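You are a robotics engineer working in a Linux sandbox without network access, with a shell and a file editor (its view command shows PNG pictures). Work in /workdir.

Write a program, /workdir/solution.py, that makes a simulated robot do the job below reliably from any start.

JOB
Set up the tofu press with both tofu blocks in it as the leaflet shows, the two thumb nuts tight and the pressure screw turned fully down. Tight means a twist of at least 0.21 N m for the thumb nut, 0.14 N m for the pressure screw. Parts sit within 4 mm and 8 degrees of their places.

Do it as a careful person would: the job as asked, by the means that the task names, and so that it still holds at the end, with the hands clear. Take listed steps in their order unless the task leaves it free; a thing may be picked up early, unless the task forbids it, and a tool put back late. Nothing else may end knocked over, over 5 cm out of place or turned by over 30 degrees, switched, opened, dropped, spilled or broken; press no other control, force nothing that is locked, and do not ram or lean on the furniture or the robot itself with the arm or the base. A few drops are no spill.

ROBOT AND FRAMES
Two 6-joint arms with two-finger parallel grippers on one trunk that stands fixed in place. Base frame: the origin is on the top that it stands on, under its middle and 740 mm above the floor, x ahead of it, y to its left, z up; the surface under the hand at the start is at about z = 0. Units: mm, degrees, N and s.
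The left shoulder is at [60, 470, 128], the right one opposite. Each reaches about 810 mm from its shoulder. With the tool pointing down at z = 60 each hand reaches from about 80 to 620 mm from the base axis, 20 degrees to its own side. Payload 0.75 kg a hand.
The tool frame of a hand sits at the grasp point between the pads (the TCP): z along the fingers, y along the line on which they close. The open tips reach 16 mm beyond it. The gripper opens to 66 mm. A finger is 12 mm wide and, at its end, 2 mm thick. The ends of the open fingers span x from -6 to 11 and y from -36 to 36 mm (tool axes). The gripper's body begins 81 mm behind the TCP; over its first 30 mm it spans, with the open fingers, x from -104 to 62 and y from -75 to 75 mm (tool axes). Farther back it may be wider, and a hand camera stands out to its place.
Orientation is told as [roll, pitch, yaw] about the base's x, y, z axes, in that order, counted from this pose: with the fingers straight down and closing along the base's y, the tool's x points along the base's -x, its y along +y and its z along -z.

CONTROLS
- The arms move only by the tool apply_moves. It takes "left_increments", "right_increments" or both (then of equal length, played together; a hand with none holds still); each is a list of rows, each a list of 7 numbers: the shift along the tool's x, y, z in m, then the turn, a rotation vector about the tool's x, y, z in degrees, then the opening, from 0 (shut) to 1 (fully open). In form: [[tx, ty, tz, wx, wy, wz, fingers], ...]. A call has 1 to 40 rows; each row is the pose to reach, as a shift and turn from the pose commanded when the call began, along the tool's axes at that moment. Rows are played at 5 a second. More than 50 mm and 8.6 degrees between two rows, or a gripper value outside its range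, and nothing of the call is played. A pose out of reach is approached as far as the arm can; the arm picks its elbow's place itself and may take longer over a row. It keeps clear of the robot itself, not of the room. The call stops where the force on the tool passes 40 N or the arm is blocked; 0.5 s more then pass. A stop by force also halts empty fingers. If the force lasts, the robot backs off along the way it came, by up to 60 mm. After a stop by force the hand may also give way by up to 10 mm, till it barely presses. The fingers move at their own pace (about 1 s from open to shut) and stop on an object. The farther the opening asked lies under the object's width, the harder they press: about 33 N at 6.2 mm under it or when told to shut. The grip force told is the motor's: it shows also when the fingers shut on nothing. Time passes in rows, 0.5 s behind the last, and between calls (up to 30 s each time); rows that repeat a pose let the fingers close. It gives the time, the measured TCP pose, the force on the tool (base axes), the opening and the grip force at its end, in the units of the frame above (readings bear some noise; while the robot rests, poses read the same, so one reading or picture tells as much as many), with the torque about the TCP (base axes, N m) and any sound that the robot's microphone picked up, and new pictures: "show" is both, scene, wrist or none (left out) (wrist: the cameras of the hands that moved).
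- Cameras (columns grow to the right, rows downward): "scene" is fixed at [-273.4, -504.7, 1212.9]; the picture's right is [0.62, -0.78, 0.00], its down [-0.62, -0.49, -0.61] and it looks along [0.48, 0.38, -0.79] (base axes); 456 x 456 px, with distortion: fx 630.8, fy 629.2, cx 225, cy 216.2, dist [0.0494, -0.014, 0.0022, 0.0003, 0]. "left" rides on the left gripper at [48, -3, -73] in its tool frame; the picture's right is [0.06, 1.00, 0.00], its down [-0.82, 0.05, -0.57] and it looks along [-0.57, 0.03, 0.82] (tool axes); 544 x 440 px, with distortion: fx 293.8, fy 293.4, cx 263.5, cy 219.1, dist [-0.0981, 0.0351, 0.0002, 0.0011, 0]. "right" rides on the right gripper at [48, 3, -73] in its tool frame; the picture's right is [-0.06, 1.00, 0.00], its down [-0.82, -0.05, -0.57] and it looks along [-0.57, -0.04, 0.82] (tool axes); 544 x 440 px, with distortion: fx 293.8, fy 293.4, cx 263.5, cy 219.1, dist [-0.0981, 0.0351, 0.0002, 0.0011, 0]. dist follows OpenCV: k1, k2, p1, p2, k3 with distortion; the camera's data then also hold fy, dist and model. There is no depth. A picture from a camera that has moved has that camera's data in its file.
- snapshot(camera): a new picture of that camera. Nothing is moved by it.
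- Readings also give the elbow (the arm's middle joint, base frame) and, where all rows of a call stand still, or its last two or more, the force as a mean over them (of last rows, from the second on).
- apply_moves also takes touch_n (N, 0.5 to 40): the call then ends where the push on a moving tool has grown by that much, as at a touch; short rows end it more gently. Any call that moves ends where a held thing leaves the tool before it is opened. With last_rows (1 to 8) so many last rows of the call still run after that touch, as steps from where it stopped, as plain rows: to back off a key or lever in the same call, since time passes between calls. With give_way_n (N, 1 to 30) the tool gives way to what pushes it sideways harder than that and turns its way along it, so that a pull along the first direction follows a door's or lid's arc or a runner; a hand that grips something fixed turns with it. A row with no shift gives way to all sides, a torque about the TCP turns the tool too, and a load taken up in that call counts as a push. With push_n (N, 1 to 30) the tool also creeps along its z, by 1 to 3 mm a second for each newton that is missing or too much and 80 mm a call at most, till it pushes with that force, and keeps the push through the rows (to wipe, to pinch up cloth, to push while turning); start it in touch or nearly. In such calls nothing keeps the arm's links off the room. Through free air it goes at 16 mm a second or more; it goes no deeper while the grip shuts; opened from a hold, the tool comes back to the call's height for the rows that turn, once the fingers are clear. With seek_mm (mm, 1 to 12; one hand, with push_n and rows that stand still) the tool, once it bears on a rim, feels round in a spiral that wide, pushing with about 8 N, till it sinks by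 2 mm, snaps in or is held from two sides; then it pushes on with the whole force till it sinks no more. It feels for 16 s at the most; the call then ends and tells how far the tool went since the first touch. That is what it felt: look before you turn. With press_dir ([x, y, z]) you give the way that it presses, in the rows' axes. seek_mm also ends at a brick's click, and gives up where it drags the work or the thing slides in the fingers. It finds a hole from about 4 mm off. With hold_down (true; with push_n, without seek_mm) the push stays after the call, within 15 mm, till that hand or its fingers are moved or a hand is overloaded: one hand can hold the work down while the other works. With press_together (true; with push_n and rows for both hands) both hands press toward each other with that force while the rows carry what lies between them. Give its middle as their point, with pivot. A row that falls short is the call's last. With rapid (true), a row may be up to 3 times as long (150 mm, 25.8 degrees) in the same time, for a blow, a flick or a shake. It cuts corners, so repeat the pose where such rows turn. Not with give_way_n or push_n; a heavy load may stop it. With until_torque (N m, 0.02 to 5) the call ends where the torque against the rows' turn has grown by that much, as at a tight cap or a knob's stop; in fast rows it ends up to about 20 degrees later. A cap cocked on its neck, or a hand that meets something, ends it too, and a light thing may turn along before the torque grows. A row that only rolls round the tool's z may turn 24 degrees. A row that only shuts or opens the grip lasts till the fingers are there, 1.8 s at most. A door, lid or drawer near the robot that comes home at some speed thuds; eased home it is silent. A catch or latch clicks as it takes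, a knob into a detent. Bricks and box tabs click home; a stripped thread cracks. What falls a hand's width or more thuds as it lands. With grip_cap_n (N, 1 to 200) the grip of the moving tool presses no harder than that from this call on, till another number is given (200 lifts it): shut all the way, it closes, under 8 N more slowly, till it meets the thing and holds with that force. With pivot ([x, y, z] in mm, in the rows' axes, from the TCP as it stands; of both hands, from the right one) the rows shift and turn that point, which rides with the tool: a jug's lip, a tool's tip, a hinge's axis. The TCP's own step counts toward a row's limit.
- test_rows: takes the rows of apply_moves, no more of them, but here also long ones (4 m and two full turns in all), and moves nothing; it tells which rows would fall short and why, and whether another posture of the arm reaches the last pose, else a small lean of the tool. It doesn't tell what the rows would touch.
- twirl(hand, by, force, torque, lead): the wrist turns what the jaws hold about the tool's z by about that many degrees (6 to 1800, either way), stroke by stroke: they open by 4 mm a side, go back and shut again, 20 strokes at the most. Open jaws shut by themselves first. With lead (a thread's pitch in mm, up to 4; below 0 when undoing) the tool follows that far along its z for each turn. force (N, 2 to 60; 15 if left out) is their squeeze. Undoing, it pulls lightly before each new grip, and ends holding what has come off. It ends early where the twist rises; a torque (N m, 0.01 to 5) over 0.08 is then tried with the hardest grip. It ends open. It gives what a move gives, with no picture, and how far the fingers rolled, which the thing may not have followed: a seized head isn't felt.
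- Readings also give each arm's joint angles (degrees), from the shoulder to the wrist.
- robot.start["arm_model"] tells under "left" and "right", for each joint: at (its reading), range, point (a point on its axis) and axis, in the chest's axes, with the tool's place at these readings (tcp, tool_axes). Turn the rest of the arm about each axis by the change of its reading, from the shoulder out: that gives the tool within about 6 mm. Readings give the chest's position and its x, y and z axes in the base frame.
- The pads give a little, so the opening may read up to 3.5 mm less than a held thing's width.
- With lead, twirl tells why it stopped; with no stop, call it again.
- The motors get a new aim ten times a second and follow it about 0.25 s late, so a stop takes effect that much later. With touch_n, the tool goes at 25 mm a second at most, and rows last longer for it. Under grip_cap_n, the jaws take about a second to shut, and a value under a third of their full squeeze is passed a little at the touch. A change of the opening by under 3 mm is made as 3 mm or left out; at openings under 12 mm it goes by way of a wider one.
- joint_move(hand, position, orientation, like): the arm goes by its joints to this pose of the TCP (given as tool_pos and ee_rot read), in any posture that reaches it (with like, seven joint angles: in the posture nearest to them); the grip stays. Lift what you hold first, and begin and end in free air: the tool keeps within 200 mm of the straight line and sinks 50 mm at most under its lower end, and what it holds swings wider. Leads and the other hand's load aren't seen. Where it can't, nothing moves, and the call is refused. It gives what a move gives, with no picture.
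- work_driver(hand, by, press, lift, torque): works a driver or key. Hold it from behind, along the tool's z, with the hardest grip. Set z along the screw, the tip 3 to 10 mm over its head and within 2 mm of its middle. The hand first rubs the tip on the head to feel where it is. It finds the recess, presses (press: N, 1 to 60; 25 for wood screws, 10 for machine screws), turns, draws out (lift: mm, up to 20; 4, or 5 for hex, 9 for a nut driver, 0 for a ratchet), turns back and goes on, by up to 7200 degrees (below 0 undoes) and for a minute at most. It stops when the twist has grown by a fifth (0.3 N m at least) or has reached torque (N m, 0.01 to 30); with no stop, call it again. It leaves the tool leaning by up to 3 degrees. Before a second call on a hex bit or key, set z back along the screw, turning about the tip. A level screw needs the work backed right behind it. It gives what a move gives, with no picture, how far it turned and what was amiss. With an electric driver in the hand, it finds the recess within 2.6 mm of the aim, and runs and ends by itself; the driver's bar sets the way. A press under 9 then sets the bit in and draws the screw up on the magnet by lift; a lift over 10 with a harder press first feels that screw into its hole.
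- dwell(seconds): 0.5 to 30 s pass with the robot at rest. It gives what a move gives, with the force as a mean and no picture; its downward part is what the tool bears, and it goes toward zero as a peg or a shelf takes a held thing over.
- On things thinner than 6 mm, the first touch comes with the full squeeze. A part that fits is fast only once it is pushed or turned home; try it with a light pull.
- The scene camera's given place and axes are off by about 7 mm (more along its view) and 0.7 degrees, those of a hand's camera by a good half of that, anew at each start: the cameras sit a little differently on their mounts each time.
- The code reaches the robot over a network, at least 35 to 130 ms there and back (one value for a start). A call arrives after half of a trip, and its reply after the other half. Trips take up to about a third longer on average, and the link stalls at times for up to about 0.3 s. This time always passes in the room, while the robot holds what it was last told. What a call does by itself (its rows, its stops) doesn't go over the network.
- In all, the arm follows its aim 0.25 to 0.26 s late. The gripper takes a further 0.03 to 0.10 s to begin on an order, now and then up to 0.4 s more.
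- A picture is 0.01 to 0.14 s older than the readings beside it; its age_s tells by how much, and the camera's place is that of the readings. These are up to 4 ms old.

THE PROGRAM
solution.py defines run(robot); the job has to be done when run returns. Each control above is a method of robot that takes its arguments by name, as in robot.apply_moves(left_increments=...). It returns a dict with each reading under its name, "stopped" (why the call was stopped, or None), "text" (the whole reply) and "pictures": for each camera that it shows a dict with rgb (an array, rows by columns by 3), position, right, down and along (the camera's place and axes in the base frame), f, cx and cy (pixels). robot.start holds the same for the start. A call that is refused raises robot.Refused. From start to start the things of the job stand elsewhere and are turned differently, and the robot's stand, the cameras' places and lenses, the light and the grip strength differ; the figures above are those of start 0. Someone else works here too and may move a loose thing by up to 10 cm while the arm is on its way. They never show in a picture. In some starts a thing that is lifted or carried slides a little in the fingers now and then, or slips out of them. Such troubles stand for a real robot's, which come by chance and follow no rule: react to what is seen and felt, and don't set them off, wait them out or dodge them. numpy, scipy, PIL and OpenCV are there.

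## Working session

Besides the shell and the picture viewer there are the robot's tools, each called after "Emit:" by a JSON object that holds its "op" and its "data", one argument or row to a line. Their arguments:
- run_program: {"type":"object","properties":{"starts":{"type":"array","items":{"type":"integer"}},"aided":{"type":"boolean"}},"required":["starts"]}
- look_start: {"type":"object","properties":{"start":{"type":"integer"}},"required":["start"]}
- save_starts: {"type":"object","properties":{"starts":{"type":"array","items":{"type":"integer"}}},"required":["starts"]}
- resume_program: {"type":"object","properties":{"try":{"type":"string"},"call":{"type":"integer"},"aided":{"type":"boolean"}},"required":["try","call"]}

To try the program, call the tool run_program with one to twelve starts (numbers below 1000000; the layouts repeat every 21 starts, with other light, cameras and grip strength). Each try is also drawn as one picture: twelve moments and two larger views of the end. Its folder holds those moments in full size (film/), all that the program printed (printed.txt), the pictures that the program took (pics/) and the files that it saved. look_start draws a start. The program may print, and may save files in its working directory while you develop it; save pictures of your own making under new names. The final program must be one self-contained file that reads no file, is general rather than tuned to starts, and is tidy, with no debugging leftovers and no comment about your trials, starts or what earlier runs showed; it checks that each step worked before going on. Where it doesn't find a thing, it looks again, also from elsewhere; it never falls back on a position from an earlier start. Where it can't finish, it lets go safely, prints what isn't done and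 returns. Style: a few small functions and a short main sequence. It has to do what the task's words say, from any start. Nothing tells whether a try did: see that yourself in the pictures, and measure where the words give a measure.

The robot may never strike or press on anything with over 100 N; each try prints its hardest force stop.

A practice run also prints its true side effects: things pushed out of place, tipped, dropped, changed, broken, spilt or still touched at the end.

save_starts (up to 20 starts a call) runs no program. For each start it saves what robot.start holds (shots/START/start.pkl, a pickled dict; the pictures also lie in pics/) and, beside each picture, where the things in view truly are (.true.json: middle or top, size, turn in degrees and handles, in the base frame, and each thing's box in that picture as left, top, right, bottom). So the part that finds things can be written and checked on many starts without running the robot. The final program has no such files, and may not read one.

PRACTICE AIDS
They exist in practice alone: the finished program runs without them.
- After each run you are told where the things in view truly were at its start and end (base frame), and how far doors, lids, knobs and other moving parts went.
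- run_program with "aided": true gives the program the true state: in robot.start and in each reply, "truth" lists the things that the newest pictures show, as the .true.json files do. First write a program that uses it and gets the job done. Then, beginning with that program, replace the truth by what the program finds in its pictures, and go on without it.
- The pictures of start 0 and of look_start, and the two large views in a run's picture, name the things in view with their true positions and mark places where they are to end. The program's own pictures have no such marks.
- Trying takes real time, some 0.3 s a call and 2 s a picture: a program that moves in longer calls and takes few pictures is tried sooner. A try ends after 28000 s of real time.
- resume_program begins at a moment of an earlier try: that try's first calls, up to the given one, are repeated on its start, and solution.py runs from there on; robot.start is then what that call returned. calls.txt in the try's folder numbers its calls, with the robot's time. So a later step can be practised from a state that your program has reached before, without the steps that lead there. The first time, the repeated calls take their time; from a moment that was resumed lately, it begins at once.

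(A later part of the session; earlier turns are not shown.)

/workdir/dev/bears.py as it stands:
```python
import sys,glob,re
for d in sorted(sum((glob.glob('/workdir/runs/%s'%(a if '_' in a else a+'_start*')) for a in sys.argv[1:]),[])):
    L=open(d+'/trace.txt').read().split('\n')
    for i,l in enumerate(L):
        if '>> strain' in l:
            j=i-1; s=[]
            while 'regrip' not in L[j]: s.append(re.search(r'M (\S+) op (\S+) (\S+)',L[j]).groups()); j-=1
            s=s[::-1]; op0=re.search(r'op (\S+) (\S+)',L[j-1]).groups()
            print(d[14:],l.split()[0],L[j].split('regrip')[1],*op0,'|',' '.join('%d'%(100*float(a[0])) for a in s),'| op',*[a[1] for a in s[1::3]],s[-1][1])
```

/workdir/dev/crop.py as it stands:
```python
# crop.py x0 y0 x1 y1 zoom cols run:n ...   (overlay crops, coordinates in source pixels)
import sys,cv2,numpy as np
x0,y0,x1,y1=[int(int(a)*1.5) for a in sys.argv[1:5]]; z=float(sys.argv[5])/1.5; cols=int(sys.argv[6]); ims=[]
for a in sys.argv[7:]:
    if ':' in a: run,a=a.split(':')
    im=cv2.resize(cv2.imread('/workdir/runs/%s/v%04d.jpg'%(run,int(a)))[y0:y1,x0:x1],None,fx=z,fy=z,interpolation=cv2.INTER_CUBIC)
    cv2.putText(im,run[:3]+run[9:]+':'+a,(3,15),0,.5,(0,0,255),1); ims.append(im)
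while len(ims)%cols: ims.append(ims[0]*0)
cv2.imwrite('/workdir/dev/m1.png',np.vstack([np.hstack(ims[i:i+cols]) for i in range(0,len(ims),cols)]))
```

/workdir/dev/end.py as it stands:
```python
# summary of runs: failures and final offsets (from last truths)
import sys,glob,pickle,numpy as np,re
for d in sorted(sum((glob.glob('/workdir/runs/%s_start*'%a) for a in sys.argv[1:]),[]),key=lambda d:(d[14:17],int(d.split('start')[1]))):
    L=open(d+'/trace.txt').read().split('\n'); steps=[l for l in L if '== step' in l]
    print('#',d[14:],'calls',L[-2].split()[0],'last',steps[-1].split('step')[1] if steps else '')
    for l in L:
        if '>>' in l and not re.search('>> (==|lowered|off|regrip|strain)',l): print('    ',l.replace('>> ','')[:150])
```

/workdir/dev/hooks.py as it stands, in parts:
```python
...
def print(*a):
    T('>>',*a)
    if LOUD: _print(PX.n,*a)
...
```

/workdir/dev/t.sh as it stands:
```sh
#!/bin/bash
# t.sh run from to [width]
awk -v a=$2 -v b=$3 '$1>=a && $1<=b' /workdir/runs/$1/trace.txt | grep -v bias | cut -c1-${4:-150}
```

Emit:
{"op": "run_program", "data": {
  "starts": [251,253,262,263,264,265,266,267,268,269,270,271],
  "aided": true
}}

```text
start 251: the program ran to its end; ended at 1391 s after 893 calls; force stops 0; side effects: none; picture: runs/065_start251/film.png
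truly, at the start (base frame, mm): tofu press base middle [300.0, 28.0, 71.0], turned 106.0 degrees; drip pan middle [271.0, 310.0, 14.0], turned -90.0 degrees; tofu mold middle [374.0, 310.0, 35.0], turned -90.0 degrees; tofu block middle [455.0, 339.0, 24.0], turned 23.0 degrees; tofu block middle [469.0, 265.0, 24.0], turned -90.0 degrees; pressing plate middle [256.0, -295.0, 19.0], turned -93.0 degrees; cross bar middle [326.0, -299.0, 12.0], turned -93.0 degrees; nylon washer middle [428.0, -234.0, 15.0], turned -93.0 degrees; nylon washer middle [425.0, -294.0, 15.0], turned -93.0 degrees; thumb nut middle [237.0, -200.0, 12.0], turned 33.0 degrees; thumb nut middle [236.0, -395.0, 12.0], turned 126.0 degrees; pressure screw middle [386.0, -393.0, 24.0], turned -52.0 degrees; beige prep tray middle [359.0, -301.0, 15.0], turned -93.0 degrees; blue prep tray middle [366.0, 300.0, 6.0], turned -90.0 degrees; tofu press leaflet middle [636.0, 0.0, 133.0], turned -90.0 degrees
truly, at the end (base frame, mm): tofu press base middle [237.0, -22.0, 71.0], turned 171.0 degrees; drip pan middle [236.0, -22.0, 32.0], turned -9.0 degrees; tofu mold middle [236.0, -23.0, 57.0], turned -9.0 degrees; tofu block middle [262.0, -26.0, 54.0], turned -9.0 degrees; tofu block middle [211.0, -19.0, 54.0], turned -9.0 degrees; pressing plate middle [237.0, -23.0, 89.0], turned -9.0 degrees; cross bar middle [237.0, -22.0, 120.0], turned 171.0 degrees; thumb nut middle [328.0, -37.0, 140.0], turned 54.0 degrees; thumb nut middle [146.0, -7.0, 140.0], turned -179.0 degrees; pressure screw middle [237.0, -22.0, 133.0], turned -157.0 degrees; napkin middle [322.0, 514.0, 17.0], its own corners [[263.0, 577.0, 1.0], [244.0, 437.0, 1.0], [401.0, 448.0, 1.0], [384.0, 594.0, 1.0]], 25%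 lying open; blue prep tray middle [366.0, 300.0, 6.0], turned -90.0 degrees; beige prep tray middle [359.0, -301.0, 15.0], turned -93.0 degrees; bamboo peg middle [247.0, 775.0, 52.0], turned -90.0 degrees; bamboo peg middle [203.0, 775.0, 52.0], turned -90.0 degrees; chopstick cup middle [336.0, 798.0, 50.0], turned -90.0 degrees
last step 11 pressure screw calls 893

start 253: the program ran to its end; ended at 1248 s after 877 calls; force stops 0; side effects: none; picture: runs/065_start253/film.png
truly, at the start (base frame, mm): tofu press base middle [340.0, 75.0, 71.0], turned -12.0 degrees; drip pan middle [263.0, 399.0, 14.0], turned -94.0 degrees; tofu mold middle [366.0, 416.0, 35.0], turned -94.0 degrees; tofu block middle [355.0, 303.0, 24.0], turned 139.0 degrees; tofu block middle [458.0, 341.0, 24.0], turned -94.0 degrees; pressing plate middle [250.0, -147.0, 19.0], turned -78.0 degrees; cross bar middle [326.0, -201.0, 12.0], turned -89.0 degrees; nylon washer middle [423.0, -129.0, 15.0], turned -89.0 degrees; nylon washer middle [424.0, -189.0, 15.0], turned -89.0 degrees; thumb nut middle [377.0, -181.0, 12.0], turned 116.0 degrees; thumb nut middle [275.0, -237.0, 12.0], turned 100.0 degrees; pressure screw middle [386.0, -313.0, 24.0], turned -99.0 degrees; beige prep tray middle [359.0, -200.0, 15.0], turned -89.0 degrees; blue prep tray middle [358.0, 383.0, 6.0], turned -94.0 degrees; tofu press leaflet middle [643.0, 184.0, 133.0], turned -88.0 degrees
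truly, at the end (base frame, mm): tofu press base middle [229.0, -12.0, 71.0], turned -2.0 degrees; drip pan middle [229.0, -11.0, 32.0], turned 178.0 degrees; tofu mold middle [230.0, -12.0, 57.0], turned -2.0 degrees; tofu block middle [256.0, -14.0, 54.0], turned -3.0 degrees; tofu block middle [204.0, -12.0, 54.0], turned -2.0 degrees; pressing plate middle [230.0, -11.0, 89.0], turned -2.0 degrees; cross bar middle [228.0, -12.0, 120.0], turned 178.0 degrees; nylon washer middle [321.0, -15.0, 130.0], turned -2.0 degrees; nylon washer middle [137.0, -9.0, 130.0], turned -11.0 degrees; thumb nut middle [321.0, -15.0, 140.0], turned 143.0 degrees; thumb nut middle [137.0, -9.0, 140.0], turned 120.0 degrees; pressure screw middle [228.0, -12.0, 133.0], turned -126.0 degrees; blue prep tray middle [358.0, 383.0, 6.0], turned -94.0 degrees; napkin middle [322.0, 614.0, 17.0], its own corners [[263.0, 677.0, 1.0], [244.0, 537.0, 1.0], [401.0, 548.0, 1.0], [384.0, 694.0, 1.0]], 25% lying open; beige prep tray middle [359.0, -200.0, 15.0], turned -89.0 degrees
last step 11 pressure screw calls 877

start 262: the program ran to its end; ended at 1250 s after 868 calls; force stops 0; side effects: none; picture: runs/065_start262/film.png
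truly, at the start (base frame, mm): tofu press base middle [323.0, 48.0, 71.0], turned 174.0 degrees; drip pan middle [253.0, 296.0, 14.0], turned -91.0 degrees; tofu mold middle [356.0, 295.0, 35.0], turned -91.0 degrees; tofu block middle [451.0, 339.0, 24.0], turned -91.0 degrees; tofu block middle [437.0, 259.0, 24.0], turned -6.0 degrees; pressing plate middle [256.0, -295.0, 19.0], turned -93.0 degrees; cross bar middle [326.0, -298.0, 12.0], turned -93.0 degrees; nylon washer middle [427.0, -233.0, 15.0], turned -93.0 degrees; nylon washer middle [424.0, -293.0, 15.0], turned -93.0 degrees; thumb nut middle [475.0, -289.0, 12.0], turned -9.0 degrees; thumb nut middle [378.0, -309.0, 12.0], turned 117.0 degrees; pressure screw middle [424.0, -422.0, 30.0], turned 109.0 degrees; blue prep tray middle [348.0, 285.0, 6.0], turned -91.0 degrees; beige prep tray middle [359.0, -300.0, 15.0], turned -93.0 degrees; tofu press leaflet middle [640.0, 23.0, 133.0], turned -88.0 degrees; napkin middle [322.0, 514.0, 17.0], its own corners [[263.0, 577.0, 1.0], [244.0, 437.0, 1.0], [401.0, 448.0, 1.0], [384.0, 594.0, 1.0]], 25% lying open
truly, at the end (base frame, mm): tofu press base middle [252.0, -21.0, 71.0], turned 176.0 degrees; drip pan middle [252.0, -21.0, 32.0], turned -4.0 degrees; tofu mold middle [251.0, -21.0, 57.0], turned -4.0 degrees; tofu block middle [226.0, -19.0, 54.0], turned -4.0 degrees; tofu block middle [278.0, -22.0, 54.0], turned 176.0 degrees; pressing plate middle [252.0, -20.0, 89.0], turned -4.0 degrees; cross bar middle [251.0, -20.0, 120.0], turned 176.0 degrees; thumb nut middle [160.0, -14.0, 140.0], turned -54.0 degrees; thumb nut middle [343.0, -27.0, 140.0], turned 119.0 degrees; pressure screw middle [251.0, -20.0, 133.0], turned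 133.0 degrees; napkin middle [322.0, 514.0, 17.0], its own corners [[263.0, 577.0, 1.0], [244.0, 437.0, 1.0], [401.0, 448.0, 1.0], [384.0, 594.0, 1.0]], 25% lying open; blue prep tray middle [348.0, 285.0, 6.0], turned -91.0 degrees; beige prep tray middle [359.0, -300.0, 15.0], turned -93.0 degrees
last step 11 pressure screw calls 868

start 263: the program ran to its end; ended at 1407 s after 882 calls; force stops 0; side effects: none; picture: runs/065_start263/film.png
truly, at the start (base frame, mm): tofu press base middle [341.0, -15.0, 71.0], turned -40.0 degrees; drip pan middle [261.0, 309.0, 14.0], turned -94.0 degrees; tofu mold middle [364.0, 302.0, 35.0], turned -94.0 degrees; tofu block middle [481.0, 349.0, 24.0], turned 179.0 degrees; tofu block middle [455.0, 250.0, 24.0], turned -94.0 degrees; pressing plate middle [263.0, -300.0, 19.0], turned -90.0 degrees; cross bar middle [343.0, -293.0, 12.0], turned -88.0 degrees; nylon washer middle [431.0, -230.0, 15.0], turned -90.0 degrees; nylon washer middle [431.0, -290.0, 15.0], turned -90.0 degrees; thumb nut middle [230.0, -392.0, 12.0], turned -138.0 degrees; thumb nut middle [494.0, -400.0, 12.0], turned -51.0 degrees; pressure screw middle [404.0, -358.0, 33.0], turned -124.0 degrees; blue prep tray middle [355.0, 292.0, 6.0], turned -94.0 degrees; beige prep tray middle [366.0, -300.0, 15.0], turned -90.0 degrees; tofu press leaflet middle [643.0, -32.0, 133.0], turned -89.0 degrees
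truly, at the end (base frame, mm): tofu press base middle [223.0, -28.0, 71.0], turned -6.0 degrees; drip pan middle [222.0, -28.0, 32.0], turned -5.0 degrees; tofu mold middle [223.0, -27.0, 57.0], turned -6.0 degrees; tofu block middle [247.0, -30.0, 54.0], turned 174.0 degrees; tofu block middle [198.0, -26.0, 54.0], turned -6.0 degrees; pressing plate middle [223.0, -28.0, 89.0], turned -6.0 degrees; cross bar middle [223.0, -28.0, 120.0], turned 174.0 degrees; thumb nut middle [131.0, -19.0, 140.0], turned -87.0 degrees; thumb nut middle [314.0, -37.0, 140.0], turned -1.0 degrees; pressure screw middle [223.0, -28.0, 133.0], turned -114.0 degrees; napkin middle [322.0, 514.0, 17.0], its own corners [[263.0, 577.0, 1.0], [244.0, 437.0, 1.0], [401.0, 448.0, 1.0], [384.0, 594.0, 1.0]], 25% lying open; blue prep tray middle [355.0, 292.0, 6.0], turned -94.0 degrees; beige prep tray middle [366.0, -300.0, 15.0], turned -90.0 degrees
last step 11 pressure screw calls 882

start 264: the program ran to its end; ended at 1284 s after 860 calls; force stops 0; side effects: none; picture: runs/065_start264/film.png
truly, at the start (base frame, mm): tofu press base middle [315.0, 94.0, 71.0], turned -58.0 degrees; drip pan middle [261.0, 399.0, 14.0], turned -89.0 degrees; tofu mold middle [364.0, 402.0, 35.0], turned -89.0 degrees; tofu block middle [471.0, 412.0, 24.0], turned -53.0 degrees; tofu block middle [395.0, 306.0, 24.0], turned -87.0 degrees; pressing plate middle [259.0, -215.0, 19.0], turned -89.0 degrees; cross bar middle [329.0, -214.0, 12.0], turned -89.0 degrees; nylon washer middle [426.0, -143.0, 15.0], turned -89.0 degrees; nylon washer middle [427.0, -203.0, 15.0], turned -89.0 degrees; thumb nut middle [482.0, -166.0, 12.0], turned -27.0 degrees; thumb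 nut middle [484.0, -241.0, 12.0], turned -36.0 degrees; pressure screw middle [483.0, -94.0, 24.0], turned 172.0 degrees; beige prep tray middle [362.0, -213.0, 15.0], turned -89.0 degrees; blue prep tray middle [356.0, 391.0, 6.0], turned -89.0 degrees; tofu press leaflet middle [641.0, 139.0, 133.0], turned -90.0 degrees
truly, at the end (base frame, mm): tofu press base middle [225.0, -21.0, 71.0], turned -5.0 degrees; drip pan middle [224.0, -21.0, 32.0], turned 176.0 degrees; tofu mold middle [225.0, -22.0, 57.0], turned -5.0 degrees; tofu block middle [250.0, -25.0, 54.0], turned 175.0 degrees; tofu block middle [199.0, -18.0, 54.0], turned -5.0 degrees; pressing plate middle [225.0, -22.0, 89.0], turned -5.0 degrees; cross bar middle [225.0, -20.0, 120.0], turned 175.0 degrees; nylon washer middle [316.0, -29.0, 130.0], turned -8.0 degrees; nylon washer middle [134.0, -14.0, 130.0], turned -21.0 degrees; thumb nut middle [316.0, -28.0, 140.0], turned -47.0 degrees; thumb nut middle [133.0, -14.0, 140.0], turned -151.0 degrees; pressure screw middle [225.0, -20.0, 133.0], turned -90.0 degrees; blue prep tray middle [356.0, 391.0, 6.0], turned -89.0 degrees; napkin middle [322.0, 614.0, 17.0], its own corners [[263.0, 677.0, 1.0], [244.0, 537.0, 1.0], [401.0, 548.0, 1.0], [384.0, 694.0, 1.0]], 25% lying open; beige prep tray middle [362.0, -215.0, 15.0], turned -89.0 degrees
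last step 11 pressure screw calls 860

start 265: the program ran to its end; ended at 1312 s after 880 calls; force stops 0; side effects: none; picture: runs/065_start265/film.png
truly, at the start (base frame, mm): tofu press base middle [251.0, -7.0, 71.0], turned 46.0 degrees; drip pan middle [200.0, 284.0, 14.0], turned -91.0 degrees; tofu mold middle [303.0, 283.0, 35.0], turned -91.0 degrees; tofu block middle [398.0, 326.0, 24.0], turned -91.0 degrees; tofu block middle [408.0, 247.0, 24.0], turned 50.0 degrees; pressing plate middle [213.0, -300.0, 19.0], turned -90.0 degrees; cross bar middle [283.0, -300.0, 12.0], turned -90.0 degrees; nylon washer middle [381.0, -230.0, 15.0], turned -90.0 degrees; nylon washer middle [381.0, -290.0, 15.0], turned -90.0 degrees; thumb nut middle [430.0, -211.0, 12.0], turned 94.0 degrees; thumb nut middle [433.0, -383.0, 12.0], turned 66.0 degrees; pressure screw middle [113.0, -168.0, 20.0], turned 159.0 degrees; beige prep tray middle [316.0, -300.0, 15.0], turned -90.0 degrees; blue prep tray middle [295.0, 273.0, 6.0], turned -91.0 degrees; tofu press leaflet middle [586.0, 0.0, 133.0], turned -90.0 degrees
truly, at the end (base frame, mm): tofu press base middle [237.0, -19.0, 71.0], turned -5.0 degrees; drip pan middle [237.0, -20.0, 32.0], turned -6.0 degrees; tofu mold middle [236.0, -19.0, 57.0], turned -5.0 degrees; tofu block middle [210.0, -16.0, 54.0], turned -5.0 degrees; tofu block middle [262.0, -21.0, 54.0], turned -5.0 degrees; pressing plate middle [236.0, -19.0, 89.0], turned -5.0 degrees; cross bar middle [237.0, -19.0, 120.0], turned 174.0 degrees; nylon washer middle [146.0, -11.0, 130.0], turned -26.0 degrees; nylon washer middle [328.0, -27.0, 130.0], turned -6.0 degrees; thumb nut middle [328.0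, -28.0, 140.0], turned 86.0 degrees; thumb nut middle [145.0, -10.0, 140.0], turned 139.0 degrees; pressure screw middle [237.0, -19.0, 133.0], turned 121.0 degrees; napkin middle [272.0, 514.0, 17.0], its own corners [[213.0, 577.0, 1.0], [194.0, 437.0, 1.0], [351.0, 448.0, 1.0], [334.0, 594.0, 1.0]], 25% lying open; beige prep tray middle [316.0, -300.0, 15.0], turned -90.0 degrees; blue prep tray middle [295.0, 273.0, 6.0], turned -91.0 degrees; bamboo peg middle [197.0, 775.0, 52.0], turned -90.0 degrees
last step 11 pressure screw calls 880

start 266: the program ran to its end; ended at 1338 s after 908 calls; force stops 0; side effects: none; picture: runs/065_start266/film.png
truly, at the start (base frame, mm): tofu press base middle [311.0, 70.0, 71.0], turned 7.0 degrees; drip pan middle [263.0, 312.0, 14.0], turned -92.0 degrees; tofu mold middle [366.0, 308.0, 35.0], turned -92.0 degrees; tofu block middle [462.0, 350.0, 24.0], turned -92.0 degrees; tofu block middle [466.0, 226.0, 24.0], turned 82.0 degrees; pressing plate middle [255.0, -336.0, 19.0], turned -104.0 degrees; cross bar middle [325.0, -300.0, 12.0], turned -87.0 degrees; nylon washer middle [419.0, -225.0, 15.0], turned -87.0 degrees; nylon washer middle [422.0, -285.0, 15.0], turned -87.0 degrees; thumb nut middle [375.0, -302.0, 12.0], turned 105.0 degrees; thumb nut middle [475.0, -282.0, 12.0], turned -87.0 degrees; pressure screw middle [271.0, -232.0, 18.0], turned -49.0 degrees; beige prep tray middle [357.0, -298.0, 15.0], turned -87.0 degrees; blue prep tray middle [357.0, 299.0, 6.0], turned -92.0 degrees; tofu press leaflet middle [640.0, -7.0, 133.0], turned -91.0 degrees
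truly, at the end (base frame, mm): tofu press base middle [233.0, -35.0, 71.0], turned -6.0 degrees; drip pan middle [233.0, -36.0, 32.0], turned -6.0 degrees; tofu mold middle [234.0, -35.0, 57.0], turned -6.0 degrees; tofu block middle [209.0, -33.0, 54.0], turned -6.0 degrees; tofu block middle [260.0, -37.0, 54.0], turned -6.0 degrees; pressing plate middle [235.0, -35.0, 89.0], turned -6.0 degrees; cross bar middle [233.0, -35.0, 120.0], turned 174.0 degrees; thumb nut middle [325.0, -45.0, 140.0], turned 146.0 degrees; thumb nut middle [142.0, -25.0, 140.0], turned 28.0 degrees; pressure screw middle [233.0, -35.0, 133.0], turned -43.0 degrees; napkin middle [322.0, 514.0, 17.0], its own corners [[263.0, 577.0, 1.0], [244.0, 437.0, 1.0], [401.0, 448.0, 1.0], [384.0, 594.0, 1.0]], 25% lying open; blue prep tray middle [357.0, 299.0, 6.0], turned -92.0 degrees; beige prep tray middle [357.0, -298.0, 15.0], turned -87.0 degrees
last step 11 pressure screw calls 908

start 267: the program ran to its end; ended at 1281 s after 857 calls; force stops 0; side effects: none; picture: runs/065_start267/film.png
truly, at the start (base frame, mm): tofu press base middle [312.0, 59.0, 71.0], turned -17.0 degrees; drip pan middle [221.0, 310.0, 14.0], turned -90.0 degrees; tofu mold middle [337.0, 274.0, 35.0], turned 89.0 degrees; tofu block middle [419.0, 355.0, 24.0], turned -90.0 degrees; tofu block middle [419.0, 265.0, 24.0], turned -90.0 degrees; pressing plate middle [213.0, -300.0, 19.0], turned -90.0 degrees; cross bar middle [283.0, -300.0, 12.0], turned -90.0 degrees; nylon washer middle [381.0, -230.0, 15.0], turned -90.0 degrees; nylon washer middle [381.0, -290.0, 15.0], turned -90.0 degrees; thumb nut middle [445.0, -211.0, 12.0], turned -116.0 degrees; thumb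 nut middle [442.0, -383.0, 12.0], turned 92.0 degrees; pressure screw middle [166.0, -201.0, 24.0], turned 143.0 degrees; blue prep tray middle [316.0, 300.0, 6.0], turned -90.0 degrees; beige prep tray middle [316.0, -300.0, 15.0], turned -90.0 degrees; tofu press leaflet middle [586.0, 0.0, 133.0], turned -90.0 degrees; napkin middle [272.0, 514.0, 17.0], its own corners [[213.0, 577.0, 1.0], [194.0, 437.0, 1.0], [351.0, 448.0, 1.0], [334.0, 594.0, 1.0]], 25% lying open
truly, at the end (base frame, mm): tofu press base middle [240.0, -26.0, 71.0], turned -9.0 degrees; drip pan middle [240.0, -27.0, 32.0], turned -9.0 degrees; tofu mold middle [240.0, -26.0, 57.0], turned 171.0 degrees; tofu block middle [215.0, -21.0, 54.0], turned -9.0 degrees; tofu block middle [267.0, -29.0, 54.0], turned 171.0 degrees; pressing plate middle [241.0, -26.0, 89.0], turned -9.0 degrees; cross bar middle [239.0, -25.0, 120.0], turned 171.0 degrees; nylon washer middle [150.0, -11.0, 130.0], turned -51.0 degrees; nylon washer middle [331.0, -40.0, 130.0], turned -13.0 degrees; thumb nut middle [331.0, -41.0, 140.0], turned -150.0 degrees; thumb nut middle [149.0, -11.0, 140.0], turned 131.0 degrees; pressure screw middle [239.0, -25.0, 133.0], turned -140.0 degrees; napkin middle [272.0, 514.0, 17.0], its own corners [[213.0, 577.0, 1.0], [194.0, 437.0, 1.0], [351.0, 448.0, 1.0], [334.0, 594.0, 1.0]], 25% lying open; blue prep tray middle [316.0, 300.0, 6.0], turned -90.0 degrees; beige prep tray middle [316.0, -300.0, 15.0], turned -90.0 degrees
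last step 11 pressure screw calls 857

start 268: the program ran to its end; ended at 1241 s after 872 calls; force stops 0; side effects: none; picture: runs/065_start268/film.png
truly, at the start (base frame, mm): tofu press base middle [324.0, 73.0, 71.0], turned -172.0 degrees; drip pan middle [264.0, 331.0, 14.0], turned -91.0 degrees; tofu mold middle [367.0, 330.0, 35.0], turned -91.0 degrees; tofu block middle [462.0, 373.0, 24.0], turned -91.0 degrees; tofu block middle [461.0, 283.0, 24.0], turned -91.0 degrees; pressing plate middle [263.0, -250.0, 19.0], turned -90.0 degrees; cross bar middle [333.0, -250.0, 12.0], turned -90.0 degrees; nylon washer middle [431.0, -180.0, 15.0], turned -90.0 degrees; nylon washer middle [431.0, -240.0, 15.0], turned -90.0 degrees; thumb nut middle [484.0, -180.0, 12.0], turned -90.0 degrees; thumb nut middle [236.0, -153.0, 12.0], turned -98.0 degrees; pressure screw middle [457.0, -379.0, 24.0], turned -96.0 degrees; beige prep tray middle [366.0, -250.0, 15.0], turned -90.0 degrees; blue prep tray middle [358.0, 320.0, 6.0], turned -91.0 degrees; tofu press leaflet middle [642.0, 64.0, 133.0], turned -89.0 degrees
truly, at the end (base frame, mm): tofu press base middle [243.0, -19.0, 71.0], turned 174.0 degrees; drip pan middle [243.0, -20.0, 32.0], turned -6.0 degrees; tofu mold middle [243.0, -20.0, 57.0], turned -6.0 degrees; tofu block middle [268.0, -24.0, 54.0], turned 174.0 degrees; tofu block middle [217.0, -18.0, 54.0], turned -6.0 degrees; pressing plate middle [243.0, -20.0, 89.0], turned -6.0 degrees; cross bar middle [243.0, -19.0, 120.0], turned 174.0 degrees; thumb nut middle [334.0, -28.0, 140.0], turned 176.0 degrees; thumb nut middle [151.0, -9.0, 140.0], turned -35.0 degrees; pressure screw middle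 [243.0, -19.0, 133.0], turned -97.0 degrees; napkin middle [322.0, 564.0, 17.0], its own corners [[263.0, 627.0, 1.0], [244.0, 487.0, 1.0], [401.0, 498.0, 1.0], [384.0, 644.0, 1.0]], 25% lying open; blue prep tray middle [358.0, 320.0, 6.0], turned -91.0 degrees; beige prep tray middle [366.0, -250.0, 15.0], turned -90.0 degrees
last step 11 pressure screw calls 872

start 269: the program ran to its end; ended at 1328 s after 902 calls; force stops 0; side effects: none; picture: runs/065_start269/film.png
truly, at the start (base frame, mm): tofu press base middle [349.0, 15.0, 71.0], turned -136.0 degrees; drip pan middle [252.0, 301.0, 14.0], turned -88.0 degrees; tofu mold middle [355.0, 305.0, 35.0], turned -88.0 degrees; tofu block middle [452.0, 315.0, 24.0], turned 168.0 degrees; tofu block middle [446.0, 227.0, 24.0], turned -28.0 degrees; pressing plate middle [261.0, -291.0, 19.0], turned -92.0 degrees; cross bar middle [331.0, -293.0, 12.0], turned -92.0 degrees; nylon washer middle [431.0, -227.0, 15.0], turned -92.0 degrees; nylon washer middle [429.0, -287.0, 15.0], turned -92.0 degrees; thumb nut middle [490.0, -206.0, 12.0], turned -11.0 degrees; thumb nut middle [482.0, -289.0, 12.0], turned -92.0 degrees; pressure screw middle [495.0, -349.0, 24.0], turned -20.0 degrees; beige prep tray middle [364.0, -294.0, 15.0], turned -92.0 degrees; blue prep tray middle [348.0, 295.0, 6.0], turned -88.0 degrees; tofu press leaflet middle [636.0, 0.0, 133.0], turned -90.0 degrees
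truly, at the end (base frame, mm): tofu press base middle [239.0, -21.0, 71.0], turned 174.0 degrees; drip pan middle [239.0, -21.0, 32.0], turned -6.0 degrees; tofu mold middle [239.0, -22.0, 57.0], turned -6.0 degrees; tofu block middle [264.0, -24.0, 54.0], turned -6.0 degrees; tofu block middle [214.0, -20.0, 54.0], turned -6.0 degrees; pressing plate middle [240.0, -22.0, 89.0], turned -5.0 degrees; cross bar middle [239.0, -21.0, 120.0], turned 174.0 degrees; nylon washer middle [148.0, -12.0, 130.0], turned -42.0 degrees; nylon washer middle [331.0, -30.0, 130.0], turned -8.0 degrees; thumb nut middle [330.0, -30.0, 140.0], turned -18.0 degrees; thumb nut middle [147.0, -12.0, 140.0], turned -153.0 degrees; pressure screw middle [239.0, -21.0, 133.0], turned -69.0 degrees; napkin middle [322.0, 514.0, 17.0], its own corners [[263.0, 577.0, 1.0], [244.0, 437.0, 1.0], [401.0, 448.0, 1.0], [384.0, 594.0, 1.0]], 25% lying open; blue prep tray middle [348.0, 295.0, 6.0], turned -88.0 degrees; beige prep tray middle [364.0, -294.0, 15.0], turned -92.0 degrees
last step 11 pressure screw calls 902

start 270: the program ran to its end; ended at 1251 s after 881 calls; force stops 0; side effects: none; picture: runs/065_start270/film.png
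truly, at the start (base frame, mm): tofu press base middle [295.0, 59.0, 71.0], turned 158.0 degrees; drip pan middle [247.0, 314.0, 14.0], turned -90.0 degrees; tofu mold middle [350.0, 314.0, 35.0], turned -90.0 degrees; tofu block middle [448.0, 309.0, 24.0], turned 80.0 degrees; tofu block middle [440.0, 234.0, 24.0], turned -87.0 degrees; pressing plate middle [258.0, -300.0, 19.0], turned -92.0 degrees; cross bar middle [328.0, -303.0, 12.0], turned -92.0 degrees; nylon washer middle [428.0, -237.0, 15.0], turned -92.0 degrees; nylon washer middle [426.0, -296.0, 15.0], turned -92.0 degrees; thumb nut middle [379.0, -206.0, 12.0], turned -17.0 degrees; thumb nut middle [495.0, -395.0, 12.0], turned -29.0 degrees; pressure screw middle [473.0, -316.0, 24.0], turned -122.0 degrees; beige prep tray middle [361.0, -304.0, 15.0], turned -92.0 degrees; blue prep tray middle [342.0, 304.0, 6.0], turned -90.0 degrees; tofu press leaflet middle [642.0, 17.0, 133.0], turned -89.0 degrees
truly, at the end (base frame, mm): tofu press base middle [242.0, -34.0, 71.0], turned 170.0 degrees; drip pan middle [241.0, -34.0, 32.0], turned -10.0 degrees; tofu mold middle [242.0, -34.0, 57.0], turned -9.0 degrees; tofu block middle [268.0, -37.0, 54.0], turned -9.0 degrees; tofu block middle [217.0, -30.0, 54.0], turned -10.0 degrees; pressing plate middle [242.0, -34.0, 89.0], turned -9.0 degrees; cross bar middle [243.0, -35.0, 120.0], turned 171.0 degrees; thumb nut middle [333.0, -49.0, 140.0], turned 0.0 degrees; thumb nut middle [151.0, -18.0, 140.0], turned 23.0 degrees; pressure screw middle [243.0, -35.0, 133.0], turned -140.0 degrees; napkin middle [322.0, 514.0, 17.0], its own corners [[263.0, 577.0, 1.0], [244.0, 437.0, 1.0], [401.0, 448.0, 1.0], [384.0, 594.0, 1.0]],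 25% lying open; blue prep tray middle [342.0, 304.0, 6.0], turned -90.0 degrees; beige prep tray middle [361.0, -304.0, 15.0], turned -92.0 degrees; bamboo peg middle [247.0, 775.0, 52.0], turned -90.0 degrees; bamboo peg middle [203.0, 775.0, 52.0], turned -90.0 degrees
last step 11 pressure screw calls 881

start 271: the program ran to its end; ended at 1504 s after 993 calls; force stops 0; side effects: none; picture: runs/065_start271/film.png
truly, at the start (base frame, mm): tofu press base middle [334.0, -3.0, 71.0], turned -89.0 degrees; drip pan middle [249.0, 301.0, 14.0], turned -91.0 degrees; tofu mold middle [352.0, 299.0, 35.0], turned -91.0 degrees; tofu block middle [466.0, 351.0, 24.0], turned 163.0 degrees; tofu block middle [446.0, 238.0, 24.0], turned -88.0 degrees; pressing plate middle [253.0, -248.0, 19.0], turned -82.0 degrees; cross bar middle [335.0, -300.0, 12.0], turned -90.0 degrees; nylon washer middle [433.0, -230.0, 15.0], turned -90.0 degrees; nylon washer middle [433.0, -290.0, 15.0], turned -90.0 degrees; thumb nut middle [486.0, -230.0, 12.0], turned -90.0 degrees; thumb nut middle [389.0, -265.0, 12.0], turned 68.0 degrees; pressure screw middle [283.0, -367.0, 24.0], turned 89.0 degrees; beige prep tray middle [368.0, -300.0, 15.0], turned -90.0 degrees; blue prep tray middle [344.0, 289.0, 6.0], turned -91.0 degrees; tofu press leaflet middle [644.0, 30.0, 133.0], turned -88.0 degrees
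truly, at the end (base frame, mm): tofu press base middle [250.0, -23.0, 71.0], turned -11.0 degrees; drip pan middle [250.0, -22.0, 32.0], turned -11.0 degrees; tofu mold middle [250.0, -24.0, 57.0], turned -10.0 degrees; tofu block middle [275.0, -29.0, 54.0], turned -11.0 degrees; tofu block middle [225.0, -19.0, 54.0], turned -10.0 degrees; pressing plate middle [250.0, -24.0, 89.0], turned -10.0 degrees; cross bar middle [250.0, -23.0, 120.0], turned 169.0 degrees; nylon washer middle [161.0, -6.0, 130.0], turned -24.0 degrees; nylon washer middle [341.0, -40.0, 130.0], turned -10.0 degrees; thumb nut middle [160.0, -6.0, 140.0], turned -133.0 degrees; thumb nut middle [341.0, -40.0, 140.0], turned 125.0 degrees; pressure screw middle [250.0, -23.0, 133.0], turned -130.0 degrees; napkin middle [322.0, 514.0, 17.0], its own corners [[263.0, 577.0, 1.0], [244.0, 437.0, 1.0], [401.0, 448.0, 1.0], [384.0, 594.0, 1.0]], 25% lying open; blue prep tray middle [344.0, 289.0, 6.0], turned -91.0 degrees; beige prep tray middle [369.0, -301.0, 15.0], turned -90.0 degrees
last step 11 pressure screw calls 993
```

```bash
cd /workdir; cp -r src dev/src_v10; python3 dev/end.py 065 | grep -v "has borne" | cut -c1-170; python3 dev/bears.py 065 | tail -14
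```

```text
# 065_start251 calls 893 last  11 pressure screw
# 065_start253 calls 877 last  11 pressure screw
# 065_start262 calls 868 last  11 pressure screw
# 065_start263 calls 882 last  11 pressure screw
# 065_start264 calls 860 last  11 pressure screw
# 065_start265 calls 880 last  11 pressure screw
# 065_start266 calls 908 last  11 pressure screw
     818 pressure screw: the pressure screw does not sit right
     861 pressure screw: the pressure screw does not sit right
# 065_start267 calls 857 last  11 pressure screw
     88 mold: the mold is no longer there
# 065_start268 calls 872 last  11 pressure screw
# 065_start269 calls 902 last  11 pressure screw
# 065_start270 calls 881 last  11 pressure screw
     258 cross bar: the cross bar is no longer there
# 065_start271 calls 993 last  11 pressure screw
     802 pressure screw: the pressure screw does not go in
     829 pressure screw: the right arm was stopped: stopped in row 6 (right hand): the held thing left the tool; the commanded pose is now the measured one
065_start267 692  [ 0.2 -0.7 -0.1] 27.7 33.6 | 28 30 30 37 40 42 45 | op 27.7 27.6 27.6
065_start267 849  [ 0.1 -0.1  0.5] 38.2 32.9 | 30 34 33 32 33 36 96 | op 38.2 38.2 38.2
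065_start268 532  [ 0.1  0.4 -0. ] 28.9 33.0 | 36 38 42 40 40 40 32 31 22 31 27 24 25 20 16 15 6 7 -6 0 9 31 49 | op 28.9 29.0 29.0 28.8 28.5 27.9 27.2 26.9 26.9
065_start268 677  [-0.2  0.1 -0. ] 28.5 32.9 | 30 27 35 35 44 | op 28.5 28.5 28.5
065_start268 864  [ 0.  -0.2  0.3] 38.1 32.2 | 26 27 31 30 32 33 31 32 48 100 | op 38.1 38.1 38.1 38.1
065_start269 549  [-0.4 -0.5  0.3] 27.0 23.1 | 36 34 39 40 44 | op 27.0 27.2 27.2
065_start269 706  [-0.6 -0.1  0. ] 29.1 22.6 | 17 12 12 12 7 7 5 4 -2 3 14 27 31 28 36 39 40 43 | op 28.9 28.5 27.9 27.2 27.0 27.2 27.2
065_start269 894  [ 0.1 -0.1  0.7] 38.4 22.9 | 37 35 34 35 37 38 52 61 | op 38.4 38.4 38.4 38.4
065_start270 527  [-0.6  0.4  0.2] 28.8 33.2 | 24 24 21 16 18 11 15 6 7 -5 0 1 28 30 31 33 38 38 43 | op 28.8 28.6 27.8 27.1 26.9 26.9 26.9
065_start270 691  [-0.6  0.8  0.4] 29.0 32.7 | 32 22 27 27 19 16 14 13 7 5 7 -3 -1 19 34 39 41 43 | op 28.8 28.8 28.3 27.6 26.9 26.9 26.9
065_start270 873  [-0.  -0.3  1.1] 38.2 33.3 | 33 36 31 33 64 | op 38.2 38.2 38.2
065_start271 546  [ 0.2 -0.  -0.2] 28.6 31.2 | 38 35 36 39 40 38 36 28 30 24 22 21 17 15 15 11 10 9 -5 -4 11 24 38 49 | op 28.6 28.8 29.0 28.6 28.4 27.9 27.2 26.8 26.8
065_start271 689  [-0.1  0.1 -0.4] 27.2 30.8 | 43 | op 27.2
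065_start271 985  [-0.  -0.   0.3] 38.5 30.9 | 31 34 34 36 33 36 67 | op 38.5 38.5 38.5
```

```bash
cd /workdir && awk '$1>700' runs/065_start266/trace.txt | grep -E ">>|obs pressure" | cut -c1-170 | head -70
```

```text
701 >> lowered pressure screw 7 [0.1 0.3 9.2] [0.1 0.4 0.1]
702    obs pressure screw 0.809416549989793 r0.81 s0.94/46 shift [-0.  0. -0. -0. -0. -0.] at [236.7 -34.9 165. ]
710    obs pressure screw 0.8685979550962419 r0.87 s0.84/48 r0.86 s0.78/48 shift [ 0.   0.1  0.1 -0.  -0.  -2.9] at [235.9 -35.6 165.1]
715 >> regrip [0.  0.1 9.6]
720    obs pressure screw 0.8693189134722128 r0.87 s0.80/48 r0.88 s0.83/48 shift [ 0.1 -0.1 -0.7 -0.   0.  -4.3] at [236.  -35.8 164.5]
728 >> regrip [ 0.1 -0.1  8.9]
733    obs pressure screw 0.8607220797459352 r0.86 s0.79/48 r0.87 s0.87/48 shift [ 0.1  0.2 -1.5  0.   0.   2.3] at [236.1 -35.3 163. ]
740 >> regrip [0.1 0.1 7.4]
745    obs pressure screw 0.8396473796568213 r0.84 s0.79/48 r0.88 s0.92/48 shift [ 0.2  0.2 -1.5  0.  -0.   0.9] at [236.1 -35.6 161.5]
753 >> regrip [0.2 0.1 5.9]
758    obs pressure screw 0.850787273997214 r0.85 s0.64/48 r0.80 s0.83/48 r0.86 s0.87/48 shift [ 0.2  0.1 -1.5  0.  -0.  -2.6] at [236.  -35.5 160. ]
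766 >> regrip [0.2 0.1 4.4]
771    obs pressure screw 0.8756523453950686 r0.88 s0.68/48 r0.81 s0.85/48 r0.87 s0.91/48 shift [ 0.1  0.1 -1.4 -0.  -0.   6.5] at [235.9 -35.9 158.6]
778 >> regrip [0.1 0.1 3. ]
783    obs pressure screw 0.8653853718539912 r0.87 s0.78/48 r0.86 s0.95/48 shift [ 0.1  0.4 -1.4  0.  -0.  16.2] at [236.  -35.2 157.2]
791 >> regrip [0.1 0.4 1.7]
796    obs pressure screw 0.8617385311693307 r0.86 s0.74/48 r0.80 s0.82/48 r0.85 s0.89/48 shift [ 0.1 -0.3 -1.4 -0.  -0.   4.7] at [236.4 -35.4 155.9]
804 >> regrip [ 0.1 -0.3  0.3]
814 >> strain 0.58
818    obs pressure screw 0.846476412415859 r0.82 s0.78/48 r0.85 s0.94/48 shift [ 1.  -1.4  2.  -0.4  0.4  0. ] at [237.4 -36.4 157.6]
818 >> off pressure screw [ 1.  -1.4  2.  -0.4  0.4  0. ]
818 >> pressure screw: the pressure screw does not sit right
829    obs pressure screw 0.9047894506156562 r0.90 s0.72/48 r0.83 s0.81/48 r0.91 s0.84/48 shift [ 0.1  0.2 -2.   0.  -0.   9. ] at [236.2 -35.8 155.6]
836 >> regrip [0.2 0.1 0. ]
841    obs pressure screw 0.8473291667641502 r0.85 s0.74/48 r0.81 s0.86/48 r0.87 s0.95/48 shift [ 0.2 -0.2 -0.2 -0.  -0.   3.4] at [236.5 -35.  155.4]
850 >> regrip [ 0.1 -0.2 -0.2]
857 >> strain 0.72
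861    obs pressure screw 0.8537964588499523 r0.83 s0.75/48 r0.85 s0.96/48 shift [ 1.5 -1.6  3.  -0.2 -0.  -2.6] at [238.  -36.5 158.5]
861 >> off pressure screw [ 1.5 -1.6  3.  -0.2 -0.  -2.6]
861 >> pressure screw: the pressure screw does not sit right
872    obs pressure screw 0.8879763216673531 r0.89 s0.71/48 r0.83 s0.84/48 r0.89 s0.83/48 shift [ 0.2  0.1 -2.4 -0.  -0.  -5.9] at [236.3 -35.8 156.1]
880 >> regrip [0.2 0.1 0.6]
885    obs pressure screw 0.8597043992269986 r0.86 s0.78/48 r0.87 s0.93/48 shift [ 0.  -0.2 -0.6 -0.  -0.  -6. ] at [236.3 -35.2 155.5]
894 >> regrip [-0.  -0.2 -0. ]
900 >> strain 0.73
904    obs pressure screw 0.8280129931170153 r0.83 s0.74/48 r0.78 s0.94/48 shift [ 0.1 -0.  -0.   0.   0.   0. ] at [236.6 -34.9 155.5]
904 >> off pressure screw [ 0.1 -0.  -0.   0.   0.   0. ]
904 >> The pressure screw is down and has borne 0.73 N m.
904 >> == end
```

```bash
cd /workdir && awk '$1>700 && $1<905' runs/065_start271/trace.txt | grep -E ">>|obs pressure" | cut -c1-170 | head -60
```

```text
701    obs pressure screw 0.8458707095757718 r0.85 s0.86/88 r0.85 s0.88/88 shift [-0.3 -0.8  0.2  1.4 -0.3 -1.7] at [ 277.7 -390.3   20.7]
704    obs pressure screw 0.8505122939435117 r0.85 s0.83/84 r0.88 s0.85/82 shift [ 0.1 -0.8  0.3 -0.4  0.2 -0.2] at [ 276.9 -390.6   20.6]
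706    obs pressure screw 0.8549422174507806 r0.85 s0.91/85 shift [-0.1 -0.1  0.1 -0.1 -0.3  0.8] at [ 276.8 -390.7   20.7]
716    obs pressure screw 0.8565739005743171 r0.77 s0.78/69 r0.86 s0.94/71 shift [ 4.3 -0.  -0.4 -0.2 -2.1 -0.2] at [ 277.5 -391.3   58.2]
719    obs pressure screw 0.723563145730059 r0.72 s0.79/69 r0.80 s0.83/77 shift [-0.6  0.1  0.  -0.  -1.5 -0.1] at [229.2 -32.5 225.3]
724 >> lowered pressure screw 29 [-0.1 -0.9 28.6] [0.  0.1 0.2]
725    obs pressure screw 0.8323141754682065 r0.67 s0.86/69 r0.83 s0.87/79 shift [ 8.2  0.  -4.2 -0.3  2.3 -0.1] at [249.9 -21.1 179.6]
729 >> lowered pressure screw 17 [ 2.2  3.3 18.9] [ 0.3 -3.2 -0.2]
732 >> lowered pressure screw 7 [ 2.   2.3 18.8] [ 0.4 -3.2 -0. ]
733    obs pressure screw 0.8237606477665077 r0.82 s0.86/65 r0.83 s0.82/68 shift [ 0.2  0.  -0.1 -0.   0.3  0.1] at [246.1 -22.  174.2]
736    obs pressure screw 0.7938417887736275 r0.79 s0.84/77 r0.79 s0.81/79 shift [ 0.4 -0.1 -0.1  0.5 -0.  -0.1] at [231.4 -35.  219.6]
741 >> lowered pressure screw 29 [ 0.3  0.1 29. ] [-0.1  0.7  0.4]
742    obs pressure screw 0.8182634141588986 r0.82 s0.88/77 r0.85 s0.80/72 shift [ 0.1 -0.  -0.1 -0.  -0.1 -0. ] at [244.  -24.6 184.1]
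747 >> lowered pressure screw 17 [-0.9  0.7 19.5] [ 0.1  1.4 -0. ]
749 >> lowered pressure screw 7 [ 0.2 -0.2 19.2] [-0.2 -0.2  0.1]
750    obs pressure screw 0.8123889777897675 r0.81 s0.81/65 r0.83 s0.83/66 shift [-0.  0. -0. -0.  0.  0.] at [243.8 -24.2 174.7]
753    obs pressure screw 0.8021725316845809 r0.80 s0.85/78 r0.79 s0.81/78 shift [-0.  -0.  -0.1  0.   0.1  0. ] at [226.5 -36.5 218.1]
758 >> lowered pressure screw 29 [-0.1  0.5 30. ] [-0.  -0.3  0.4]
759    obs pressure screw 0.8261383051557984 r0.83 s0.86/78 r0.84 s0.89/75 shift [ 0.1  0.  -0.1 -0.   0.  -0.1] at [241.9 -24.4 185.2]
765 >> lowered pressure screw 17 [-0.2  2.1 19.3] [-0.2  0.5  0. ]
769 >> lowered pressure screw 7 [-0.9 -0.4 19.3] [-0.1  0.2  0.2]
770    obs pressure screw 0.7947992902577031 r0.79 s0.78/66 r0.82 s0.81/68 shift [-0.   0.   0.  -0.1  0.1 -0.2] at [242.9 -25.  174.8]
773    obs pressure screw 0.8124476163321808 r0.81 s0.84/78 r0.77 s0.69/82 r0.79 s0.88/79 shift [ 0.  -0.1 -0.1  0.1  0.1  0.6] at [228.3 -38.3 217.7]
778 >> lowered pressure screw 29 [ 1.   0.4 29.7] [-0.1 -0.1  0.3]
779    obs pressure screw 0.8275178800935404 r0.83 s0.84/77 r0.83 s0.83/79 shift [ 0.   0.  -0.1 -0.  -0.  -0.3] at [244.  -25.5 184.7]
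784 >> lowered pressure screw 17 [-0.2  0.9 19.4] [-0.1  0.9  0.2]
788 >> lowered pressure screw 7 [-0.1  0.2 19.4] [ 0.1  1.2 -0.2]
789    obs pressure screw 0.827865216968923 r0.83 s0.84/64 r0.84 s0.94/60 shift [-0.3  0.   0.2 -0.1 -0.  -0.2] at [243.7 -24.6 174.9]
802 >> pressure screw: the pressure screw does not go in
812    obs pressure screw 0.8461253574988076 r0.85 s0.89/88 r0.86 s0.91/88 shift [ 0.9  0.7 -0.2 -0.9  0.7  1.5] at [ 277.2 -388.1   22.1]
815    obs pressure screw 0.8700525780601944 r0.87 s0.81/83 r0.87 s0.90/81 shift [ 0.  -0.2  0.1 -0.3 -0.3 -1.2] at [ 277.  -388.2   22.1]
817    obs pressure screw 0.8543492647012693 r0.85 s0.90/84 shift [ 0.1 -0.1 -0.  -0.1  0.   0.6] at [ 276.9 -388.2   22. ]
827    obs pressure screw 0.810782437672185 r0.81 s0.96/63 shift [-0.  -0.   0.1  0.   0.2  0. ] at [ 277.3 -389.7   63.9]
829 >> pressure screw: the right arm was stopped: stopped in row 6 (right hand): the held thing left the tool; the commanded pose is now the measured one
841    obs pressure screw 0.8505234421847562 r0.85 s0.89/83 r0.85 s0.89/83 shift [ 0.2  0.3  0.1  0.  -1.7 -0.8] at [ 307.6 -556.9   20.6]
844    obs pressure screw 0.908228293574484 r0.91 s0.87/70 r0.91 s0.86/70 shift [-0.2 -0.4 -0.1  0.4 -0.4  1. ] at [ 307.3 -557.1   20.8]
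846    obs pressure screw 0.873551265686147 r0.87 s0.88/72 r0.88 s0.90/71 shift [ 0.1 -0.1 -0.1  0.1 -0.1 -0. ] at [ 307.2 -557.2   20.6]
856    obs pressure screw 0.8687348185511523 r0.87 s0.95/62 shift [-0.2 -0.  -0.3  0.1  0.1  0. ] at [ 308.5 -557.6   60.5]
859    obs pressure screw 0.8787041955743986 r0.88 s0.96/62 shift [ 0.1 -0.  -0.1  0.   0.   0. ] at [237.8 -35.  232.6]
864 >> lowered pressure screw 29 [ 1.1 -0.1 29.4] [ 0.4 -0.3  0.2]
865    obs pressure screw 0.8434969171490853 r0.84 s0.97/63 shift [ 0.1 -0.  -0.   0.   0.   0. ] at [244.9 -23.7 184.8]
868 >> lowered pressure screw 17 [ 0.2  0.8 17.2] [ 0.2 -0.5  0.1]
873 >> lowered pressure screw 7 [ 0.   0.3 11.2] [0.1 0.3 0.3]
874    obs pressure screw 0.8590026065368621 r0.82 s0.77/48 r0.86 s0.94/51 shift [ 0.2 -0.3 -0.2  0.7  4.5  0.5] at [244.3 -24.  166.5]
882    obs pressure screw 0.8291894310226936 r0.83 s0.67/48 r0.80 s0.83/48 r0.85 s0.87/48 shift [ 0.   0.2 -1.1  0.   0.  -7.4] at [243.5 -24.7 165.4]
889 >> regrip [ 0.1  0.1 10.1]
894    obs pressure screw 0.8204403744730773 r0.82 s0.68/48 r0.80 s0.83/48 r0.86 s0.88/48 shift [ 0.1  0.1 -1.1  0.  -0.  -0.1] at [243.9 -24.5 164.3]
901 >> regrip [0.2 0.  9. ]
```

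```bash
cd /workdir && python3 dev/crop.py 70 40 470 400 1.0 4 065_start271:716 725 733 750 789 865 874 882 && dev/t.sh 065_start271 742 750 170; python3 - <<'E'
import glob,re,numpy as np
Z={'nut':[],'screw':[]}
for f in sorted(glob.glob('/workdir/runs/0[5-6]*/trace.txt')):
    last=None
    for l in open(f):
        if '>> regrip' in l: last=np.array(l.split('[')[1].split(']')[0].split(),float)
        if '>> off thumb' in l or '>> off pressure' in l:
            o=np.array(l.split('[')[1].split(']')[0].split(),float)
            Z['nut' if 'nut' in l else 'screw'].append((last[2],o[2]))
for k,v in Z.items(): v=np.array(v); print(k,len(v),np.percentile(v,[0,5,50,95,99,100],axis=0).T)
E
```

```text
742    obs base 0 r0.33 r0.34 r0.34 r0.32 shift [-0.  0. -0.  0. -0. -0.] at [243.2 -24.1  -0.9]
742    obs cross bar 0.7186719757620916 r0.72 s0.96/122 shift [-0. -0. -0.  0.  0. -0.] at [243.7 -24.3 112.9]
742    obs pressure screw 0.8182634141588986 r0.82 s0.88/77 r0.85 s0.80/72 shift [ 0.1 -0.  -0.1 -0.  -0.1 -0. ] at [244.  -24.6 184.1]
743 apply r [232.1 -35.9 187.7] F [0.  0.7 1.7] M -0.06 op 38.2 30.7 
744 apply r [231.2 -36.  184.8] F [0.  0.4 2.5] M -0.04 op 38.2 31.2 
745 apply r [232.1 -35.4 183.1] F [ 0.  -0.2  4.3] M -0.03 op 38.2 30.9 
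746 apply r [231.9 -35.3 182.9] F [ 0.  -0.4  5.5] M 0.09 op 38.2 31.1 
747 apply r [231.9 -35.4 182.9] F [-0.8 -0.4  7.7] M -0.04 op 38.2 30.8 
747    glide False [-0.1 -1.3 -2.5] [-0.   1.4  0.1]
747 >> lowered pressure screw 17 [-0.9  0.7 19.5] [ 0.1  1.4 -0. ]
748 apply r [232.  -35.5 182.8] F [-3.  -1.1 11.6] M -0.1 op 38.2 30.9 
748    glide False [ -0.2  -1.4 -12.5] [ 0.   1.5 -0.1]
749 apply r [233.1 -35.8 183.4] F [-0.3  1.5  1.3] M 0.0 op 38.2 30.9 
749 >> lowered pressure screw 7 [ 0.2 -0.2 19.2] [-0.2 -0.2  0.1]
750    obs pressure screw 0.8123889777897675 r0.81 s0.81/65 r0.83 s0.83/66 shift [-0.  0. -0. -0.  0.  0.] at [243.8 -24.2 174.7]
nut 142 [[-1.3   -0.5   -0.1    0.5    0.8    1.   ]
 [-0.8   -0.4   -0.1    0.395  0.5    0.6  ]]
screw 79 [[-0.4   -0.2    0.4    0.92   1.122  1.2  ]
 [-0.2   -0.1    0.     2.08   3.366  3.6  ]]
```

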